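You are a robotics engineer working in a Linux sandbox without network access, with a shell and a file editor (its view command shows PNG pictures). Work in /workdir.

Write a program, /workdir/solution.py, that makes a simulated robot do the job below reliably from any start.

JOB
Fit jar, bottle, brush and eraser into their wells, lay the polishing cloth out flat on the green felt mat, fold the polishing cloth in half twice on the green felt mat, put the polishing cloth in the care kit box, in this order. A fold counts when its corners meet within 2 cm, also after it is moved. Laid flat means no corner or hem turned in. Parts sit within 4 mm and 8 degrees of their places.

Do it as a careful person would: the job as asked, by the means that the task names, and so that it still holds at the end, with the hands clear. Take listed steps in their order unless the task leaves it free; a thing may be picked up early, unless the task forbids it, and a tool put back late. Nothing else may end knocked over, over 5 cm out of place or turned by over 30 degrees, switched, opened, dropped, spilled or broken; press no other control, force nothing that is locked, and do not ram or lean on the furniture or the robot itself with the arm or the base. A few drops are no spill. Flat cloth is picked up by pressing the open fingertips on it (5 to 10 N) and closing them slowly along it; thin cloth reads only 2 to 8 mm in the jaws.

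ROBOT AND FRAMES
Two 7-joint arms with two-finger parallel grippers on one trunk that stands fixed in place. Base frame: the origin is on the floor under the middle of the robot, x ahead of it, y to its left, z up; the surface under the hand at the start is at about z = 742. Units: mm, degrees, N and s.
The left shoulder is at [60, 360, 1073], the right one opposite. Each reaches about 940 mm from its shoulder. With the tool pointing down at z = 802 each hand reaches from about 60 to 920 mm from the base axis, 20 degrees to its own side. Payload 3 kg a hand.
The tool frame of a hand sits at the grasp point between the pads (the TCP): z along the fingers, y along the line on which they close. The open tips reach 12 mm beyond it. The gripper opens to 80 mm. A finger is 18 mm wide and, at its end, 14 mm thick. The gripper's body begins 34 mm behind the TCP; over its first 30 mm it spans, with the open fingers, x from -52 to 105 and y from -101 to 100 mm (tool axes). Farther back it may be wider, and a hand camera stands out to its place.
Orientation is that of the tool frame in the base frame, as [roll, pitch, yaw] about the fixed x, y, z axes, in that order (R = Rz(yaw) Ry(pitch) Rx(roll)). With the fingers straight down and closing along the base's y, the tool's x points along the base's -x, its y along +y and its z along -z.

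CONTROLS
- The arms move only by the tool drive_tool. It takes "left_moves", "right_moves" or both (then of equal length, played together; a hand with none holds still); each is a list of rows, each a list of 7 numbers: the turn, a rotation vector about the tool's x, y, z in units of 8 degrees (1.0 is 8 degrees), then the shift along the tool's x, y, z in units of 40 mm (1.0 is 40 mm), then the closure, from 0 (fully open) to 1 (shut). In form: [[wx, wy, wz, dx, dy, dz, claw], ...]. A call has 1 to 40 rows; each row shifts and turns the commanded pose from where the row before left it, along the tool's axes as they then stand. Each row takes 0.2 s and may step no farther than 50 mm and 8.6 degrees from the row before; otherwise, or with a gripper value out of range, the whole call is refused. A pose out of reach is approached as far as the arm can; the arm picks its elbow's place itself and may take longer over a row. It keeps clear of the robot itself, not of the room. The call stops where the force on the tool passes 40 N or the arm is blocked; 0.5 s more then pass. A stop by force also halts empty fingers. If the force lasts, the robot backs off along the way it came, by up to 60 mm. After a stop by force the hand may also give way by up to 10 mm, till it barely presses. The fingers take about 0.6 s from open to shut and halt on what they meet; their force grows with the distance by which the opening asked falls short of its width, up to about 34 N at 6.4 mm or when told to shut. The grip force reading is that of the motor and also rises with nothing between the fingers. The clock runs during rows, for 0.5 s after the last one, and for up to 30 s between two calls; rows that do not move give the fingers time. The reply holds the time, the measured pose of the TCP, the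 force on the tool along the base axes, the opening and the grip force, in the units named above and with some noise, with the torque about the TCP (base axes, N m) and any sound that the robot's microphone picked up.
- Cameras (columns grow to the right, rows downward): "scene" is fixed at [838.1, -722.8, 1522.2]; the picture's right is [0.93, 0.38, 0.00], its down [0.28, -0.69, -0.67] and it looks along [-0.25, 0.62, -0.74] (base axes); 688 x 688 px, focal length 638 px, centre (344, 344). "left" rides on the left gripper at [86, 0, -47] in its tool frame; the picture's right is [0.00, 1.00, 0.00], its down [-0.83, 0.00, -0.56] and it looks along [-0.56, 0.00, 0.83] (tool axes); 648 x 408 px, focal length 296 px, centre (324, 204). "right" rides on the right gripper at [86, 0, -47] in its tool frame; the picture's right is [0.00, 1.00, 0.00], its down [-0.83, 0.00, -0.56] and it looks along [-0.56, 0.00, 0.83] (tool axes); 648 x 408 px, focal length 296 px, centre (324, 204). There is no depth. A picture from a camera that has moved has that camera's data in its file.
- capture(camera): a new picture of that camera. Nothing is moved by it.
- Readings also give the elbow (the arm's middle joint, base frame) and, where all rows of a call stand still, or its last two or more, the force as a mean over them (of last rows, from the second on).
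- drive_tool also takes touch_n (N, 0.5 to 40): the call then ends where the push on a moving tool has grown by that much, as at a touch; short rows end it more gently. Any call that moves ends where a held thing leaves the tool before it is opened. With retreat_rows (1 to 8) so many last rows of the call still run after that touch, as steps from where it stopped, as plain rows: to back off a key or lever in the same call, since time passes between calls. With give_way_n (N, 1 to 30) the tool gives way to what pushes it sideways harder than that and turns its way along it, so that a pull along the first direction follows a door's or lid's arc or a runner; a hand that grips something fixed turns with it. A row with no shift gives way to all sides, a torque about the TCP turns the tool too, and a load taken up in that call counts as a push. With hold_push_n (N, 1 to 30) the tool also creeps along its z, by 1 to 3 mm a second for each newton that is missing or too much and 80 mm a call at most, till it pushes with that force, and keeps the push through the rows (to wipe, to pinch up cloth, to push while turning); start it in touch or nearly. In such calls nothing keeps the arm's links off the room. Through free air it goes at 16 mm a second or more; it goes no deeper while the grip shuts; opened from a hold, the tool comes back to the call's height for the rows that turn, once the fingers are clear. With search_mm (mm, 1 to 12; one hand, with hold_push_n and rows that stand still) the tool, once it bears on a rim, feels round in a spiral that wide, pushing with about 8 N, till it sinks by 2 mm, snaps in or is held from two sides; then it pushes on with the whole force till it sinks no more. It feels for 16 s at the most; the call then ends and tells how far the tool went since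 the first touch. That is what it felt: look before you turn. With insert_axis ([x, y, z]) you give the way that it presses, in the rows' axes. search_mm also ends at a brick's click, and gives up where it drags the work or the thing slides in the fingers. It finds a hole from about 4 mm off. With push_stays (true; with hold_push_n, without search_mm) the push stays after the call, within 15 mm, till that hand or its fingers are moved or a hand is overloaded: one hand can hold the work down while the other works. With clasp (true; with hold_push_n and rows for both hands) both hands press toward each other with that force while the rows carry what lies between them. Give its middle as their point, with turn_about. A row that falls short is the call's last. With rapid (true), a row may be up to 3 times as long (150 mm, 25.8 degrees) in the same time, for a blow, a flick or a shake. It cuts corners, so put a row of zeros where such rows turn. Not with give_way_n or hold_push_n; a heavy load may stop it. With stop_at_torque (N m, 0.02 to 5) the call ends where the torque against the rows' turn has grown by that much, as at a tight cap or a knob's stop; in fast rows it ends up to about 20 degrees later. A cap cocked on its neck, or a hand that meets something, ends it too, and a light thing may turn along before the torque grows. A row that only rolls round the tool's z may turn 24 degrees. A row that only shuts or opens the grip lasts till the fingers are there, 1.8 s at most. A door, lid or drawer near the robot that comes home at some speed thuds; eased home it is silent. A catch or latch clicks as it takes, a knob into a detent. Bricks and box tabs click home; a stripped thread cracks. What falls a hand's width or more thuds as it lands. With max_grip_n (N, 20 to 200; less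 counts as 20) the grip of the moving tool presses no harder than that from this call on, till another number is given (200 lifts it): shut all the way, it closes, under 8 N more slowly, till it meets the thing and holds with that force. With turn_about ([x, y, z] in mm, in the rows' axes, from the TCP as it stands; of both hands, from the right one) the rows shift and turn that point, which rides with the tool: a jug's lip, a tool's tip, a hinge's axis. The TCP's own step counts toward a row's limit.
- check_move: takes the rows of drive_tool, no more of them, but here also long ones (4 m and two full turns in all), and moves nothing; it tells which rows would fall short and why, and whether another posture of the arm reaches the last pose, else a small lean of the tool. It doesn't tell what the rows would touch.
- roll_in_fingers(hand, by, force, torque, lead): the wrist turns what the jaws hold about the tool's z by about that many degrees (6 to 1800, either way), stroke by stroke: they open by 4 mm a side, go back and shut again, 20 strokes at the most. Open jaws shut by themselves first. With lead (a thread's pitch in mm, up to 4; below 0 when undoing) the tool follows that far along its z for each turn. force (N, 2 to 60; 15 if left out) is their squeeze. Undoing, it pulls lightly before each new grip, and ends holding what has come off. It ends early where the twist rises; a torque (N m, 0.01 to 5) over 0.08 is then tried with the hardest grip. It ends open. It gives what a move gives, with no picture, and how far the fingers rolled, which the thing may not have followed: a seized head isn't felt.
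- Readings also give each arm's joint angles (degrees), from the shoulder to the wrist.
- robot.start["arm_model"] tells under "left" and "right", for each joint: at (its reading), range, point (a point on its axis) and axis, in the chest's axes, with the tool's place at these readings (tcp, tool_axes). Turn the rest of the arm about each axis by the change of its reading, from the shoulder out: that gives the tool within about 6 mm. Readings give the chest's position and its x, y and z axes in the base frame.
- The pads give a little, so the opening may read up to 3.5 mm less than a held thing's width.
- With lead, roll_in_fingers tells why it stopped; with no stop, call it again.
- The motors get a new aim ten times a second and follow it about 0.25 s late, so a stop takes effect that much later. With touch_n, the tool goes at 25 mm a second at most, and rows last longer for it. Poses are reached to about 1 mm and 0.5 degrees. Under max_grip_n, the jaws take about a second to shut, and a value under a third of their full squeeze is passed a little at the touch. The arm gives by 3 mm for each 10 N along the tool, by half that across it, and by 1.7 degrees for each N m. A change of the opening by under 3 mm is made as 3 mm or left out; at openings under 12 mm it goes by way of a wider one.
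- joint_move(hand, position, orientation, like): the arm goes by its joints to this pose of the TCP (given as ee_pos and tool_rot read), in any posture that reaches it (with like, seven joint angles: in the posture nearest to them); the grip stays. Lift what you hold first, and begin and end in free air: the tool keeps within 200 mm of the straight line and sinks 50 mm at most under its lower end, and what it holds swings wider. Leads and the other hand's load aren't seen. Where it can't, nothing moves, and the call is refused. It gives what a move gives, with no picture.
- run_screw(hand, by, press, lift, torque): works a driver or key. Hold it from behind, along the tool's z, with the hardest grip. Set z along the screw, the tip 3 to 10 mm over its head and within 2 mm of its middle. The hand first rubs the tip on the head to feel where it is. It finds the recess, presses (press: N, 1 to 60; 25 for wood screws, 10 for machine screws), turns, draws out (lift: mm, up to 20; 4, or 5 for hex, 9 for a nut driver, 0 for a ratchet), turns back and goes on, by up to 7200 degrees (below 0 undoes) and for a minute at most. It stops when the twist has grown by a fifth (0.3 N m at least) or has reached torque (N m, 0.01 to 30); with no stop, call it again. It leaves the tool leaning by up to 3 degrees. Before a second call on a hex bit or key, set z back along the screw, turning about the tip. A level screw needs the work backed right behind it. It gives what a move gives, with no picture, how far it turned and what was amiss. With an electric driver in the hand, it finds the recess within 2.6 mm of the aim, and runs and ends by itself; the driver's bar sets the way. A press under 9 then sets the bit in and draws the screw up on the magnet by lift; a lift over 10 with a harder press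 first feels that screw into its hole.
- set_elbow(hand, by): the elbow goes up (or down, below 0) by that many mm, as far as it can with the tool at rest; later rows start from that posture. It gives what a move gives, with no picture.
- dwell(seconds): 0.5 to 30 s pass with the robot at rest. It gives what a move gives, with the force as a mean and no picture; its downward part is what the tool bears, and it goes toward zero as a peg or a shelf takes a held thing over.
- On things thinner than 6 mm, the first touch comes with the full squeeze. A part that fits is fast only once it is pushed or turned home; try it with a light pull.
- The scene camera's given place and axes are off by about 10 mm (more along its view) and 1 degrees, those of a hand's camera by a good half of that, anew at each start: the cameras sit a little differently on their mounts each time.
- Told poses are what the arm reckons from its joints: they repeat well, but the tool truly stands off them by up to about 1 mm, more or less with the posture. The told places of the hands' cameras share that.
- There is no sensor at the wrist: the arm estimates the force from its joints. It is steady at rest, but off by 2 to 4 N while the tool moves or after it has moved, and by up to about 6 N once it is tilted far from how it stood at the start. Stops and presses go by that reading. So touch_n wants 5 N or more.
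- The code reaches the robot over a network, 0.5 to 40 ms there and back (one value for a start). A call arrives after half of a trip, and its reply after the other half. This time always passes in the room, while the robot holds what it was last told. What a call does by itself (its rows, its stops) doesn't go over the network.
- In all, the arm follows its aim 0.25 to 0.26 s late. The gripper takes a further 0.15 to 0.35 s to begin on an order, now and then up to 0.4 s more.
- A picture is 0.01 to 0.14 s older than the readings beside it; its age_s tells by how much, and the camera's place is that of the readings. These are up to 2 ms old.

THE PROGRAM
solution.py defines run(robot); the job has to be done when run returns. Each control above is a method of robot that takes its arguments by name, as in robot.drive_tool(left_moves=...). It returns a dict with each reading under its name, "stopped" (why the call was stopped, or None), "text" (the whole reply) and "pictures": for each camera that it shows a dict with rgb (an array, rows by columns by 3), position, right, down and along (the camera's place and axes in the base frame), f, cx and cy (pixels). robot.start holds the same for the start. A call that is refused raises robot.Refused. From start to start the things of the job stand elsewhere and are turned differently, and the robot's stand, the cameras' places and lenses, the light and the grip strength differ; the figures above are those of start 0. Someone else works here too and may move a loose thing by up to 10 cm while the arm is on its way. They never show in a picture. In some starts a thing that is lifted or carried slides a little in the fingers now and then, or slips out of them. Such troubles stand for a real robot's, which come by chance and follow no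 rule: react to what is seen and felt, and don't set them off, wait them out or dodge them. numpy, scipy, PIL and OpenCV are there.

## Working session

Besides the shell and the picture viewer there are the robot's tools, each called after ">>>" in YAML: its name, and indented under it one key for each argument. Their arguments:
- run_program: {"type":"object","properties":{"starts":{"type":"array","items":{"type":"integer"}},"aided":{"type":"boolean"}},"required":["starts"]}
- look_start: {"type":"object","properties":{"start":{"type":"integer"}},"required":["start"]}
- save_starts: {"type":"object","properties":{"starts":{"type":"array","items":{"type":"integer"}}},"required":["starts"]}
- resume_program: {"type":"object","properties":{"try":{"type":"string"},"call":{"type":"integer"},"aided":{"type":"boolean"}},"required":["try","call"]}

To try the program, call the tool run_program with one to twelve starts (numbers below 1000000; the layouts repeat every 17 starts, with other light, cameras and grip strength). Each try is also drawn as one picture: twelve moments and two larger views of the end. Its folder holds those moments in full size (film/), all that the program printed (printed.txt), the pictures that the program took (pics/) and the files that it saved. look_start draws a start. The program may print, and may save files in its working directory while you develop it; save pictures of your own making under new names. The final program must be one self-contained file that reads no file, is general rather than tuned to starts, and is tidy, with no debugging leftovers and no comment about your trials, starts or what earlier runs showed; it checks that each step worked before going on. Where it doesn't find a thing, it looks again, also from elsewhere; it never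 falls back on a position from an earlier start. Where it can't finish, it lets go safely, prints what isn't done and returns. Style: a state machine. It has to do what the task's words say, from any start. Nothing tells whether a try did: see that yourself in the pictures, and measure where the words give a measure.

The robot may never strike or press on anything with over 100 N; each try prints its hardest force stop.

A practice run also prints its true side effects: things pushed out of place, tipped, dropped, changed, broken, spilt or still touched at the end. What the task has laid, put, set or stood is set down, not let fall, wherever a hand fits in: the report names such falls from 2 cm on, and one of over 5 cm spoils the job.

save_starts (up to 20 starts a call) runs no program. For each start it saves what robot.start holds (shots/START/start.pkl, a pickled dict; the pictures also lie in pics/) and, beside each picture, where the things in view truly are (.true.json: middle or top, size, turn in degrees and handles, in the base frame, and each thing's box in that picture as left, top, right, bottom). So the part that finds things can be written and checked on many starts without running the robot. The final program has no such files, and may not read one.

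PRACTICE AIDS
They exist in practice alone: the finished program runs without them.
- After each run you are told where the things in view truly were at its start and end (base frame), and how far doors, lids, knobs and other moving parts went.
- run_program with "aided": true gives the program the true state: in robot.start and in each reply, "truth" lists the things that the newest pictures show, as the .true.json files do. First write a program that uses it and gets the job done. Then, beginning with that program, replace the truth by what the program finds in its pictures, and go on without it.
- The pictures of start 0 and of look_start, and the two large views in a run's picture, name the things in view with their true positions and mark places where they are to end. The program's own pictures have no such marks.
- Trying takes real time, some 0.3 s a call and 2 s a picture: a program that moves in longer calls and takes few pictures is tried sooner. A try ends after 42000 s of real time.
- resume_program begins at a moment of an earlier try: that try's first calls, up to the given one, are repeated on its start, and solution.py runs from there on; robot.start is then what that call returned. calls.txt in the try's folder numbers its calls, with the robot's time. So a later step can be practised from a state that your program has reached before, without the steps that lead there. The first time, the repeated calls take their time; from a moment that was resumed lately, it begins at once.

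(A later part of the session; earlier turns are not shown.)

View /workdir/v/a.jpg

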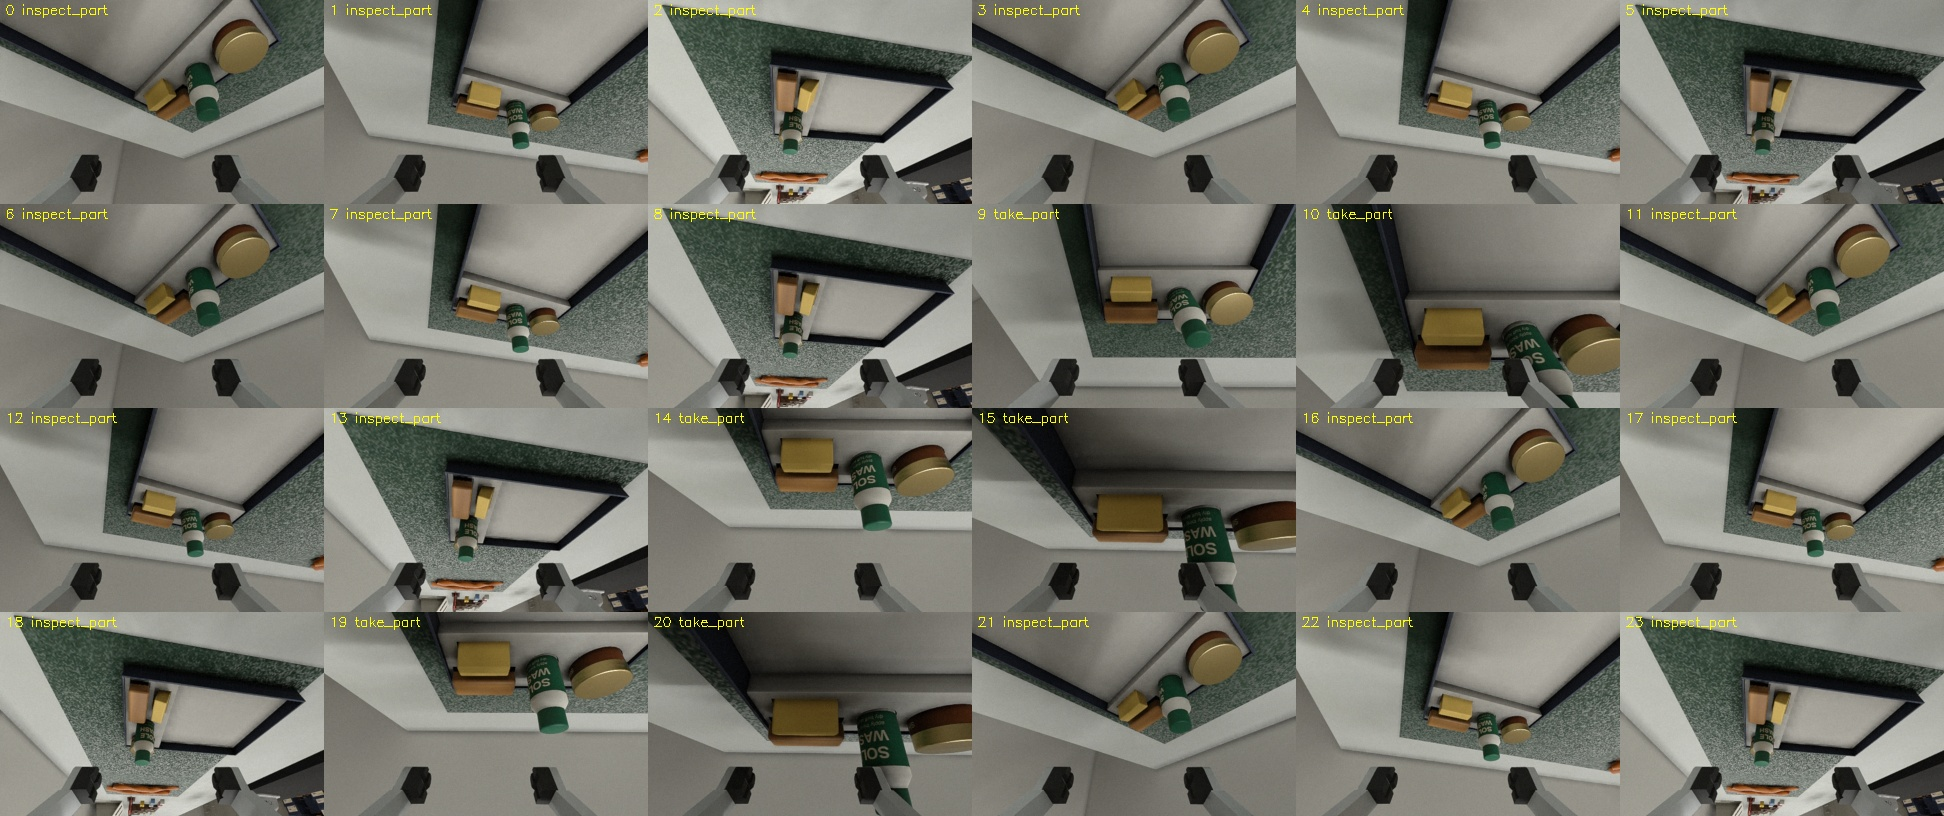

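```bash
cd /workdir && ls && wc -l m_*.py && cat build.py && cat runs/102_start231/trace.txt | tail -80
```

```text
__pycache__
at.py
build.py
cp1.py
dev.py
dev_drop.py
devjob.py
dry.py
ed.py
f1.py
f1s.py
fs.py
g2.py
geo.py
hs.py
lib0.py
lp.py
ls
m_cloth.py
m_fabric.py
m_head.py
m_job.py
m_main.py
m_motion.py
m_plan.py
m_things.py
m_vision.py
mont.py
mp.py
ms.py
mz.py
off.py
old_cloth1.txt
old_cloth2.txt
old_cloth3.txt
old_cloth4.txt
old_cloth5.txt
old_cloth6.txt
old_cloth7.txt
old_cloth8.txt
old_cloth9.txt
old_job9.txt
ov.py
pics
pk.py
pk2.py
pl1.py
pt.py
rect.py
rt.py
runs
s1.py
s2.py
sc.py
shots
sil.py
sk.py
sk2.py
sk3.py
sm.py
sm1.py
sn.py
so.py
solution.py
sp.py
sq.py
st.py
start0
sv.py
t1.py
t10.py
t11.py
t12.py
t13.py
t14.py
t15.py
t16.py
t17.py
t2.py
t3.py
t4.py
t5.py
t6.py
t7.py
t8.py
t9.py
t_plan.py
tf.py
tl.py
tl2.py
tp.py
tv.py
tv2.py
tv3.py
tv4.py
tx.py
v
v2.sh
vw.py
wb.py
x1.py
x10.py
x11.py
x12.py
x13.py
x2.py
x3.py
x4.py
x5.py
x6.py
x7.py
x8.py
x9.py
zm.py
zs.py
zz.py
  419 m_cloth.py
   97 m_fabric.py
   14 m_head.py
  385 m_job.py
   33 m_main.py
  182 m_motion.py
  181 m_plan.py
   86 m_things.py
  415 m_vision.py
 1812 total
"""python3 build.py [dev [resume_run_dir [state]]]"""
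import sys,os
names=[n for n in('head','motion','things','plan','vision','fabric','job','cloth','main') if os.path.exists(f'/workdir/m_{n}.py')]
parts=[open(f'/workdir/m_{n}.py').read().strip('\n') for n in names]
src='\n\n\n'.join(parts)+'\n'
if len(sys.argv)>1:
    src+='\n\nRESUME=%r\nSTOP=%r\n'%(sys.argv[2:],os.environ.get('STOP',''))+open('/workdir/devjob.py').read()+''.join(open(f).read() for f in os.environ.get('EXTRA','').split())
open('/workdir/solution.py','w').write(src)
compile(src,'solution.py','exec'); print(len(src.split('\n')),'lines')
#131 t=363.7 real 0 n=1   | r [688.2, -320.8, 909.8] [179.9, 15.2, 129.4] F[0.2, 0.3, -0.5] o79.5 g0
#132 t=366.2 real 1 n=10   | r [666.6, -400.3, 909.7] [180.0, 14.9, -160.8] F[-0.5, 0.9, -0.5] o79.5 g0
#133 pic 35 right inspect_part
     truth care kit box [615, -319, 746]
     truth care kit box [654, -319, 755]
#134 t=367.0 real 0 n=1   | r [666.7, -400.0, 909.6] [180.0, 14.9, -160.9] F[-0.4, 0.9, -0.6] o79.5 g0
#135 t=369.9 real 2 n=12   | r [743.9, -446.8, 909.9] [180.0, 14.9, -80.8] F[-1.2, 1.8, -0.3] o79.5 g0
#136 pic 36 right inspect_part
     truth care kit box [615, -319, 746]
     truth care kit box [654, -319, 755]
   cpu 2.2
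== choose_part eraser (after call 136)
   cpu 0.0
== take_part eraser (after call 136)
   cpu 0.0
== free_part eraser (after call 136)
#137 t=372.8 real 2 n=1   | r [744.0, -446.7, 909.9] [180.0, 14.9, -80.9] F[-1.0, 1.9, -0.3] o79.5 g0
#138 t=376.1 real 2 n=14   | r [732.3, -375.2, 890.3] [179.7, 24.9, 179.9] F[0.1, 1.9, -0.2] o0.0 g30
#139 t=377.4 real 1 n=4   | r [731.7, -374.9, 820.3] [179.7, 24.9, -180.0] F[-0.6, 0.9, -0.7] o0.0 g30
#140 t=379.2 real 1 n=6 {'touch_n': 6}  | r [731.2, -374.9, 802.9] [179.7, 24.9, -180.0] F[0.6, 2.4, 0.7] o0.0 g30
#141 t=381.5 real 1 n=9   | r [691.9, -374.4, 802.8] [179.7, 24.9, -180.0] F[-0.4, 0.9, -0.3] o0.0 g30
   cpu 0.1
== choose_part eraser (after call 141)
   cpu 0.0
== inspect_part eraser (after call 141)
#142 t=382.8 real 1 n=4   | r [692.0, -375.2, 890.6] [179.7, 24.9, -180.0] F[0.2, 1.9, -0.2] o0.0 g31
#143 t=384.9 real 1 n=8   | r [687.1, -319.3, 909.9] [-179.9, 14.9, 129.2] F[-0.6, 1.0, -0.4] o79.5 g0
#144 pic 37 right inspect_part
     truth care kit box [615, -319, 746]
     truth care kit box [654, -319, 755]
#145 t=385.7 real 0 n=1   | r [687.0, -319.5, 909.9] [-179.9, 14.9, 129.3] F[-0.6, 1.0, -0.3] o79.5 g0
#146 t=388.2 real 2 n=10   | r [665.9, -398.8, 910.5] [-179.7, 15.2, -160.5] F[-0.5, 1.5, -0.5] o79.5 g0
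#147 pic 38 right inspect_part
     truth care kit box [615, -319, 746]
     truth care kit box [654, -319, 755]
#148 t=389.0 real 0 n=1   | r [666.0, -398.6, 910.4] [-179.7, 15.2, -160.6] F[-0.5, 1.6, -0.6] o79.5 g0
#149 t=391.9 real 2 n=12   | r [743.3, -446.4, 909.6] [180.0, 15.1, -80.4] F[-0.7, 1.0, 0.7] o79.5 g0
#150 pic 39 right inspect_part
     truth care kit box [615, -319, 746]
     truth care kit box [654, -319, 755]
   cpu 1.9
== choose_part eraser (after call 150)
   cpu 0.0
== take_part eraser (after call 150)
#151 t=394.5 real 1 n=1   | r [743.5, -446.2, 909.5] [-179.9, 15.1, -80.5] F[-0.8, 1.1, 0.2] o79.5 g0
#152 t=397.8 real 2 n=14   | r [732.7, -375.6, 890.6] [-179.9, 27.7, -178.9] F[-0.6, 2.3, 1.0] o71.4 g0
#153 pic 40 right take_part
     truth care kit box [615, -319, 746]
     truth care kit box [654, -319, 755]
#154 t=399.0 real 1 n=3   | r [732.6, -376.2, 833.9] [-179.9, 27.7, -178.8] F[-0.3, 1.2, 0.1] o71.4 g0
#155 pic 41 right take_part
     truth care kit box [615, -319, 746]
     truth care kit box [654, -319, 755]
   cpu 0.2
== choose_part eraser (after call 155)
   cpu 0.0
== inspect_part eraser (after call 155)
#156 t=400.2 real 1 n=3   | r [733.0, -375.4, 890.3] [-179.9, 27.7, -178.8] F[0.2, 0.3, -0.1] o71.4 g0
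#157 t=402.4 real 1 n=8   | r [687.7, -321.5, 910.2] [179.8, 15.0, 128.9] F[0.1, 1.0, -1.0] o79.5 g0
#158 pic 42 right inspect_part
     truth care kit box [615, -319, 746]
     truth care kit box [654, -319, 755]
#159 t=403.1 real 0 n=1   | r [687.7, -321.5, 910.2] [179.8, 15.0, 129.0] F[0.1, 1.0, -0.9] o79.5 g0
#160 t=405.6 real 2 n=10   | r [665.3, -400.3, 909.6] [-179.9, 14.8, -160.6] F[0.7, 1.1, 0.1] o79.5 g0
#161 pic 43 right inspect_part
     truth care kit box [615, -319, 746]
     truth care kit box [654, -319, 755]
#162 t=406.4 real 0 n=1   | r [665.4, -400.1, 909.5] [-179.9, 14.8, -160.7] F[0.7, 1.1, 0.0] o79.5 g0
#163 t=409.3 real 2 n=12   | r [744.5, -446.3, 910.5] [-179.8, 15.2, -80.5] F[-0.9, 0.3, 0.1] o79.5 g0
#164 pic 44 right inspect_part
     truth care kit box [615, -319, 746]
     truth care kit box [654, -319, 755]
   cpu 1.9
== choose_part eraser (after call 164)
   cpu 0.0
== take_part eraser (after call 164)
   cpu 4.4
== free_part eraser (after call 164)
#165 t=416.3 real 4 n=1   | l [430.2, 420.8, 997.8] [-179.8, 0.4, 179.9] F[-1.1, 0.2, 1.1] o80.1 g0 | r [744.6, -446.2, 910.8] [-179.7, 15.2, -80.6] F[0.3, 0.5, 0.0] o79.5 g0
#166 t=419.7 real 2 n=14   | l [430.2, 419.3, 1000.8] [179.8, 0.0, 179.9] F[-0.6, 0.6, 1.7] o80.1 g0 | r [430.2, -440.6, 1000.5] [-179.9, -0.1, 179.9] F[0.5, 0.9, 0.5] o79.5 g0
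```

```bash
cd /workdir && cat m_head.py m_motion.py m_things.py m_plan.py
```

```text
import math
from collections import Counter
from contextlib import suppress
from copy import copy
from dataclasses import dataclass
from functools import cache, cached_property
from itertools import product

import cv2
import numpy as np
from scipy import ndimage
from scipy.optimize import least_squares
from scipy.spatial.transform import Rotation

# ---------------------------------------------------------------------------
# Poses and motion
#
# A pose is [x, y, z, yaw, pitch, roll]. All zero angles: fingers down, closing
# along the base's y, camera on the robot's side. Pitch swings the fingertips
# away from the camera, roll swings them to the left.
# ---------------------------------------------------------------------------

HANDS = ("left", "right")
FINGERS_DOWN = np.diag([-1.0, 1.0, -1.0])
FULL_OPENING = 80.0
TIP_LENGTH = 12.0
TRAVEL_Z = 890.0
UP = np.array([0.0, 0.0, 1.0])


def vec(*values):
    return np.array(values, float)


PARK = {"left": vec(430, 420, 1000, 0, 0, 0), "right": vec(430, -440, 1000, 0, 0, 0)}


def unit(v):
    return v / (np.linalg.norm(v, axis=-1, keepdims=True) + 1e-9)


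def heading(degrees):
    return vec(math.cos(math.radians(degrees)), math.sin(math.radians(degrees)))


def bearing(v):
    return math.degrees(math.atan2(v[1], v[0]))


def wrap(degrees, period=360.0):
    return (degrees + period / 2) % period - period / 2


def turned(yaw, pitch=0.0, roll=0.0):
    return Rotation.from_euler("ZYX", [yaw, -pitch, roll], degrees=True).as_matrix()


def tool_axes(pose):
    return turned(*pose[3:]) @ FINGERS_DOWN


def pose_from(position, axes, near_yaw):
    yaw, pitch, roll = Rotation.from_matrix(axes @ FINGERS_DOWN).as_euler("ZYX", degrees=True)
    return vec(*position, near_yaw + wrap(yaw - near_yaw), -pitch, roll)


def raised(pose, by):
    return pose + vec(0, 0, by, 0, 0, 0)


def at_height(pose, z):
    return raised(pose, z - pose[2])


class Arms:
    """Drives both arms through base-frame poses and keeps their last readings."""

    def __init__(self, robot):
        self.robot = robot
        self.reading = robot.start
        self.aim = {hand: np.zeros(6) for hand in HANDS}
        self.aim = {hand: self.pose(hand) for hand in HANDS}
        self.gap = {hand: self.opening(hand) for hand in HANDS}

    def pose(self, hand):
        axes = Rotation.from_euler("xyz", self.reading[hand + "_tool_rot"], degrees=True).as_matrix()
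        return pose_from(self.reading[hand + "_ee_pos"], axes, self.aim[hand][3])

    def opening(self, hand):
        return self.reading[hand + "_opening"]

    def force(self, hand):
        return np.array(self.reading[hand + "_force"], float)

    def rows(self, start, poses, gaps):
        rows = []
        for pose, gap in zip(poses, gaps):
            axes = tool_axes(start)
            turn = Rotation.from_matrix(axes.T @ tool_axes(pose)).as_rotvec(degrees=True) / 8
            shift = axes.T @ (pose[:3] - start[:3]) / 40
            rows.append([*turn.tolist(), *shift.tolist(), float(np.clip(1 - gap / FULL_OPENING, 0, 1))])
            start = pose
        return rows

    def play(self, paths, gaps=None, **options):
        """Runs one pose a row for each hand in paths. Returns why it stopped, or None."""
        count = len(next(iter(paths.values())))
        gaps = {hand: np.broadcast_to((gaps or {}).get(hand, self.gap[hand]), count) for hand in paths}
        for first in range(0, count, 40):
            part = slice(first, first + 40)
            moves = {hand + "_moves": self.rows(self.aim[hand], paths[hand][part], gaps[hand][part])
                     for hand in paths}
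            self.reading = self.robot.drive_tool(**moves, **options)
            stopped = self.reading["stopped"] or ("out of reach" in self.reading["text"] and "out of reach")
            for hand in paths:
                self.aim[hand] = np.array(paths[hand][part][-1], float)
                self.gap[hand] = float(gaps[hand][part][-1])
                if stopped or "hold_push_n" in options:
                    self.aim[hand] = self.pose(hand)
                    self.aim[hand][2] -= 0.3 * max(0.0, self.force(hand)[2])
            if stopped:
                return stopped
        return None

    def move(self, routes, step=45.0, turn=8.0, rest=1, gaps=None, **options):
        """Moves hands along straight legs, in step with each other; routes holds each hand's waypoints."""
        routes = {hand: np.vstack([self.aim[hand], route]) for hand, route in routes.items()}
        paths = {hand: [] for hand in routes}
        for leg in range(len(next(iter(routes.values()))) - 1):
            changes = [route[leg + 1] - route[leg] for route in routes.values()]
            count = max(max(np.linalg.norm(c[:3]) / step, math.hypot(abs(c[3]) + abs(c[5]), c[4]) / turn) for c in changes)
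            count = math.ceil(count - 1e-6)
            for hand, route in routes.items():
                paths[hand] += list(np.linspace(route[leg], route[leg + 1], count + 1)[1:])
        for hand, path in paths.items():
            path += [routes[hand][-1]] * (rest if path else max(rest, 1))
        return self.play(paths, gaps, **options)

    def go(self, hand, *waypoints, gap=None, **options):
        return self.move({hand: waypoints}, gaps=None if gap is None else {hand: gap}, **options)

    def travel(self, targets, gaps=None, height=TRAVEL_Z):
        """Brings empty hands to their targets: up, across and down."""
        self.move({hand: [at_height(self.aim[hand], max(self.aim[hand][2], height))] for hand in targets}, step=35)
        for hand in targets:
            self.aim[hand] = self.pose(hand)
        above = {hand: [at_height(pose, max(pose[2], height))] for hand, pose in targets.items()}
        if self.move(above, gaps=gaps) and self.move(above, gaps=gaps):
            for hand, (pose,) in above.items():
                if np.linalg.norm(self.pose(hand) - pose) > 25:
                    self.unwind(hand)
            self.move(above, gaps=gaps)
        if any(pose[2] < height for pose in targets.values()):
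            self.move({hand: [pose] for hand, pose in targets.items()}, step=35)

    def unwind(self, hand):
        """Takes an arm that has run into its joints' ends back to the posture it began in."""
        self.go(hand, at_height(self.aim[hand], PARK[hand][2]))
        with suppress(self.robot.Refused):
            self.reading = self.robot.joint_move(hand=hand, position=PARK[hand][:3].tolist(), orientation=[180, 0, 180],
                                                 like=self.robot.start[hand + "_joint angles"])
            self.aim[hand] = PARK[hand].copy()

    def set_gap(self, gaps, rows=1, **options):
        """Opens or shuts fingers evenly over so many rows, with the tools at rest."""
        ramps = {hand: np.linspace(min(self.opening(hand), FULL_OPENING), gap, rows + 1)[1:]
                 for hand, gap in gaps.items()}
        return self.play({hand: [self.aim[hand]] * rows for hand in gaps}, ramps, **options)

    def home_in(self, hand, pose, point=(0, 0, 0), tolerance=0.4, tries=5):
        """Corrects the aim until a point (tool frame) of the measured pose is over its place at pose."""
        wanted = pose[:3] + tool_axes(pose) @ point
        for _ in range(tries):
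            now = self.pose(hand)
            miss = vec(*(wanted - now[:3] - tool_axes(now) @ point), *(pose[3:] - now[3:]))
            if np.linalg.norm(miss[:2]) < tolerance and abs(miss[3]) < 0.4:
                break
            self.go(hand, self.aim[hand] + miss * vec(0.8, 0.8, 0.5, 0.8, 0.3, 0.3), rest=1)
        return np.linalg.norm(miss[:2])


SHOULDERS = {"left": vec(60, 360, 1073), "right": vec(60, -360, 1073)}
WRIST_REACH = 706.0
YAW_RANGE = {"left": (-195.0, 105.0), "right": (-105.0, 195.0)}


def reach_margin(hand, pose):
    """How far (mm) the wrist is from full stretch; negative too where the last joint runs out."""
    along = tool_axes(pose)[:, 2]
    outward = pose[:3] - 207 * along - SHOULDERS[hand]
    wrist = outward - 88 * unit(outward - along * (outward @ along))
    low, high = YAW_RANGE[hand]
    twist = pose[3] - bearing(outward)
    return min(WRIST_REACH - np.linalg.norm(wrist), 2 * (twist - low), 2 * (high - twist))


# ---------------------------------------------------------------------------
# The things of the job
# ---------------------------------------------------------------------------

MAT_Z = 742.0
MAT_SIZE = (420.0, 900.0)
BOX_SIZE = (286.0, 206.0)
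BOX_INSIDE = (282.0, 200.4)
BOX_TOP = 768.0
INSERT_TOP = 764.0
WELL_FLOOR = 750.0
TRAY_FLOOR = 746.0
TRAY_CENTRE = (-39.0, 0.0)
TRAY_SIZE = (200.0, 198.0)
WELL_PLAY = 1.2
UPRIGHT = 5.0


class Frame:
    """Place and orientation of a rigid thing."""

    def __init__(self, origin, axes):
        self.origin, self.axes = np.array(origin, float), axes

    @staticmethod
    def upright(x, y, z, yaw):
        return Frame((x, y, z), turned(yaw))

    @staticmethod
    def of_tool(pose):
        return Frame(pose[:3], tool_axes(pose))

    def __call__(self, points):
        return np.asarray(points, float) @ self.axes.T + self.origin

    def __matmul__(self, other):
        return Frame(self(other.origin), self.axes @ other.axes)

    def inverse(self):
        return Frame(-self.origin @ self.axes, self.axes.T)

    def nudged(self, change):
        """Shifted along (mm) and turned about (degrees) its own axes."""
        return self @ Frame(change[:3], Rotation.from_rotvec(change[3:6], degrees=True).as_matrix())

    def as_pose(self, near_yaw):
        return pose_from(self.origin, self.axes, near_yaw)

    @property
    def yaw(self):
        return bearing(self.axes[:, 0])

    @property
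    def tilt(self):
        return math.degrees(math.acos(np.clip(self.axes[2, 2], -1, 1)))


@dataclass(frozen=True)
class Part:
    """A part's own frame has its origin in the middle of its foot, x along its length."""
    name: str
    size: tuple
    round: bool
    well: tuple
    grip_height: float
    grip_turn: float
    grip_shifts: tuple
    pitches: tuple

    @property
    def middle(self):
        return vec(0, 0, self.size[2] / 2)

    def span(self, grip):
        """The part's width between the fingers; grip is the tool's frame in the part's."""
        return np.abs(grip.axes[:, 1]) @ self.size

    def seat(self, box):
        return box @ Frame.upright(*self.well, WELL_FLOOR - MAT_Z, 90)


JAR = Part("jar", (50, 50, 43), True, (102, 66), 35, 0, (0,), (0, 10, 20))
BOTTLE = Part("bottle", (34, 34, 92), True, (102, 8), 62, 0, (0,), (0, 10, 20))
BRUSH = Part("brush", (72, 28, 36), False, (118, -58), 33, 0, (-12, -18), (0, 10, 20))
ERASER = Part("eraser", (50, 18, 32), False, (80, -58), 35, 90, (0,), (28, -30))
PARTS = (JAR, BOTTLE, BRUSH, ERASER)
# ---------------------------------------------------------------------------
# Room for the hand
# ---------------------------------------------------------------------------


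def lattice(xs, ys, zs):
    return np.stack(np.meshgrid(xs, ys, zs), -1).reshape(-1, 3).astype(float)


HAND_BODY = np.vstack([lattice((-22, 0, 22), np.linspace(-101, 101, 17), (-34, -55, -80)),
                       lattice((-52, -37), np.linspace(-20, 20, 4), (-34, -70)),
                       lattice(np.linspace(40, 105, 6), np.linspace(-22, 22, 5), (-34,)),
                       lattice((-50, 0, 50), (-50, 0, 50), (-110, -160, -210))])


def finger_points(gap):
    half = np.vstack([lattice((-9, 0, 9), (gap / 2, gap / 2 + 14), (TIP_LENGTH, 0)),
                      lattice((-11, 11), (gap / 2 + 20,), (-14,)), lattice((-13, 13), (gap / 2 + 32,), (-30,))])
    return np.vstack([half, half * (1, -1, 1)])


@dataclass
class Obstacle:
    """An upright prism with a rounded rectangle for its footprint."""
    place: Frame
    half: tuple
    radius: float
    top: float

    @staticmethod
    def of_part(part, place):
        if part.round and place.tilt < UPRIGHT:
            return Obstacle(place, (0, 0), part.size[0] / 2, place.origin[2] + part.size[2])
        halves = place.axes * part.size / 2
        longest = halves[:, np.argmax(np.linalg.norm(halves[:2], axis=0))]
        middle = Frame.upright(*place(part.middle), bearing(longest))
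        extent = np.abs(middle.axes.T @ halves).sum(axis=1)
        return Obstacle(middle, extent[:2], 0, middle.origin[2] + extent[2])

    def beside(self, points):
        local = np.abs(self.place.inverse()(points)[..., :2]) - self.half
        return np.linalg.norm(np.maximum(local, 0), axis=-1) - self.radius

    def distance(self, points):
        return np.maximum(self.beside(points), points[..., 2] - self.top)


def box_obstacles(box):
    length, width = BOX_SIZE
    walls = [((side * length / 2, 0), (0, width / 2)) for side in (-1, 1)]
    walls += [((0, side * width / 2), (length / 2, 0)) for side in (-1, 1)]
    return [Obstacle(box @ Frame.upright(*middle, 0, 0), half, 3, BOX_TOP) for middle, half in walls] + [
        Obstacle(box @ Frame.upright(101, 0, 0, 0), (40, width / 2), 0, INSERT_TOP),
        Obstacle(box, (length / 2, width / 2), 0, TRAY_FLOOR)]


def clearance(points, obstacles):
    return min(obstacle.distance(points).min() for obstacle in obstacles)


def hand_clearance(pose, gap, obstacles):
    points = Frame.of_tool(pose)(np.vstack([HAND_BODY, finger_points(gap)]))
    return min(clearance(points, obstacles), points[:, 2].min() - MAT_Z)


def open_gap(part, grip):
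    return min(FULL_OPENING, part.span(grip) + 22)


def corners(part):
    length, width, height = part.size
    return lattice((-length / 2, length / 2), (-width / 2, width / 2), (0, height))


def standing_grips(part, place):
    """Ways to hold a standing part: each the part's place and the tool's frame on it."""
    for turn, shift, pitch in product(range(0, 360, 15 if part.round else 180), part.grip_shifts, part.pitches):
        grip = Frame.of_tool(vec(shift, 0, part.grip_height, part.grip_turn, pitch, 0))
        yield place @ Frame.upright(0, 0, 0, turn), grip


def fallen_grips(part, place, goal):
    """Holds across a level width of a fallen part, with the fingers slanting down both where it lies and at goal."""
    for spin, turn in product((0, 180), (0,) if part.round else (0, 90)):
        side = place @ Frame.upright(0, 0, 0, spin)
        if abs((side.axes @ turned(turn))[2, 1]) > 0.5:
            continue
        for shift, drop, pitch in product((-8, 0, 8), (2, 10, 22) + (40, 55) * (part is BOTTLE), range(-175, 180, 10)):
            grip = Frame.of_tool(vec(*heading(turn) * shift, part.size[2] - drop, turn, pitch, 0))
            at_goal = min((goal.axes @ turned(other_spin) @ grip.axes)[2, 2] for other_spin in (0, 180))
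            if (side @ grip).axes[2, 2] < -0.6 and at_goal < -0.4 and grip.inverse()(corners(part))[:, 2].min() > -31:
                yield side, grip


def laid_down(part, place):
    """The part on its side over an upright place, with its top toward the robot."""
    return Frame(place.origin + (part.size[2] / 2, 0, 0), turned(wrap(place.yaw, 90), 90) @ turned(90 * (not part.round)))


def reachable_pose(hand, tool):
    """The tool frame as a pose whose yaw lies in the middle of the hand's range."""
    return tool.as_pose(bearing(tool.origin - SHOULDERS[hand]) + sum(YAW_RANGE[hand]) / 2)


def ease(hand, pose, gap, obstacles, room):
    """How comfortable a pose is; below zero where it can't be taken."""
    return min(reach_margin(hand, pose) / 30, (hand_clearance(pose, gap, obstacles) - room) / (2 * room), 1.0)


def best_release(hand, part, grip, goal, obstacles, from_yaw, may_lean=False):
    """The easiest pose that stands a part, held by grip, on goal; it may lean where it rights itself."""
    lean = 0.5 * math.degrees(math.atan2(min(part.size[:2]), part.size[2]))
    choices = []
    for turn, tilt in product(range(0, 360, 15 if part.round else 180), (0, lean, -lean) if may_lean else (0,)):
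        place = (goal @ Frame.upright(0, 0, 0, turn)).nudged(vec(0, 0, 0, *tilt * grip.axes[:, 1]))
        place.origin[2] += goal.origin[2] - place(corners(part))[:, 2].min()
        pose = reachable_pose(hand, place @ grip)
        comfort = ease(hand, pose, part.span(grip) + 6, obstacles, 1.5)
        choices.append((comfort - abs(pose[3] - from_yaw) / 2000 - abs(tilt) / 100, pose))
    return max(choices, key=lambda choice: choice[0])


def best_transfer(hand, part, place, goal, obstacles):
    """The grasp pose and the grip that make both taking and setting down easiest, or None."""
    fallen = place.tilt > UPRIGHT
    choices = []
    for side, grip in fallen_grips(part, place, goal) if fallen else standing_grips(part, place):
        grasp = reachable_pose(hand, side @ grip)
        taking = ease(hand, grasp, open_gap(part, grip), obstacles, 1.5 if fallen else 4.0)
        if taking > 0:
            outward = bearing(grasp[:2] - SHOULDERS[hand][:2])
            shallow = np.linalg.norm(grip.origin - part.middle) / 40 * fallen
            awkward = abs(grasp[4]) / 200 + max(0.0, -grasp[4]) / 60 + abs(grasp[3] - outward) / 2000
            choices.append((taking - shallow - awkward, grasp, side, grip))
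    best = None
    for taking, grasp, side, grip in sorted(choices, key=lambda choice: -choice[0])[:40]:
        setting, _ = best_release(hand, part, grip, goal, obstacles, grasp[3], fallen)
        if setting > -0.1 and (best is None or taking + setting > best[0]):
            best = (taking + setting, grasp, side, grip)
    return best and best[1:]


STEEP = (-20, -10, 0, 10, 20)
SLANTING = (15, 5, -5, -20)


def look_pose(hand, target, height, yaw, pitches=STEEP):
    """A pose at that height from which the hand's camera sees target above the fingers."""
    for pitch in pitches:
        axes = tool_axes(vec(0, 0, 0, yaw, pitch, 0))
        lens, ray = axes @ (86, 0, -47), axes @ (-0.44, 0, 0.9)
        position = vec(*target, MAT_Z) - ray * (MAT_Z - height - lens[2]) / ray[2] - lens
        pose = vec(*position, yaw, pitch, 0)
        if reach_margin(hand, pose) > 8:
            break
    return pose


def low_route(hand, start, end, cargo, obstacles, headroom=15.0):
    """Poses from over start to over end that keep a load (points in the tool frame) as low as things allow."""
    body = np.vstack([HAND_BODY, finger_points(50), cargo])
    middle = (start + end) / 2
    best = None
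    for detour in [(0, 0), *product((-180, -120, -60), (-120, 0, 120))]:
        via = middle + vec(*detour, 0, 0, 0, 0)
        legs = [np.linspace(a, b, 2 + int(np.linalg.norm((b - a) * (1, 1, 0, 4, 4, 4)) / 22))[:-1]
                for a, b in ((start, via), (via, end))]
        poses = np.vstack([*legs, end])
        margins = [reach_margin(hand, pose) for pose in poses]
        if best and min(margins) < min(0, margins[0], margins[-1]) - 3:
            continue
        points = np.array([Frame.of_tool(pose)(body) for pose in poses])
        lifts = MAT_Z - points[..., 2].min(axis=1)
        for obstacle in obstacles:
            lifts = np.maximum(lifts, np.where(obstacle.beside(points) < 20, obstacle.top - points[..., 2], -np.inf).max(axis=1))
        apart = np.abs(np.subtract.outer(*[np.arange(len(poses))] * 2))
        poses[:, 2] = (poses[:, 2] + lifts + headroom - 22 * np.maximum(apart - 1, 0)).max(axis=1)
        cost = np.sum(poses[:, 2] - start[2] + 10)
        if best is None or cost < best[0]:
            best = cost, poses
    return best[1]
```

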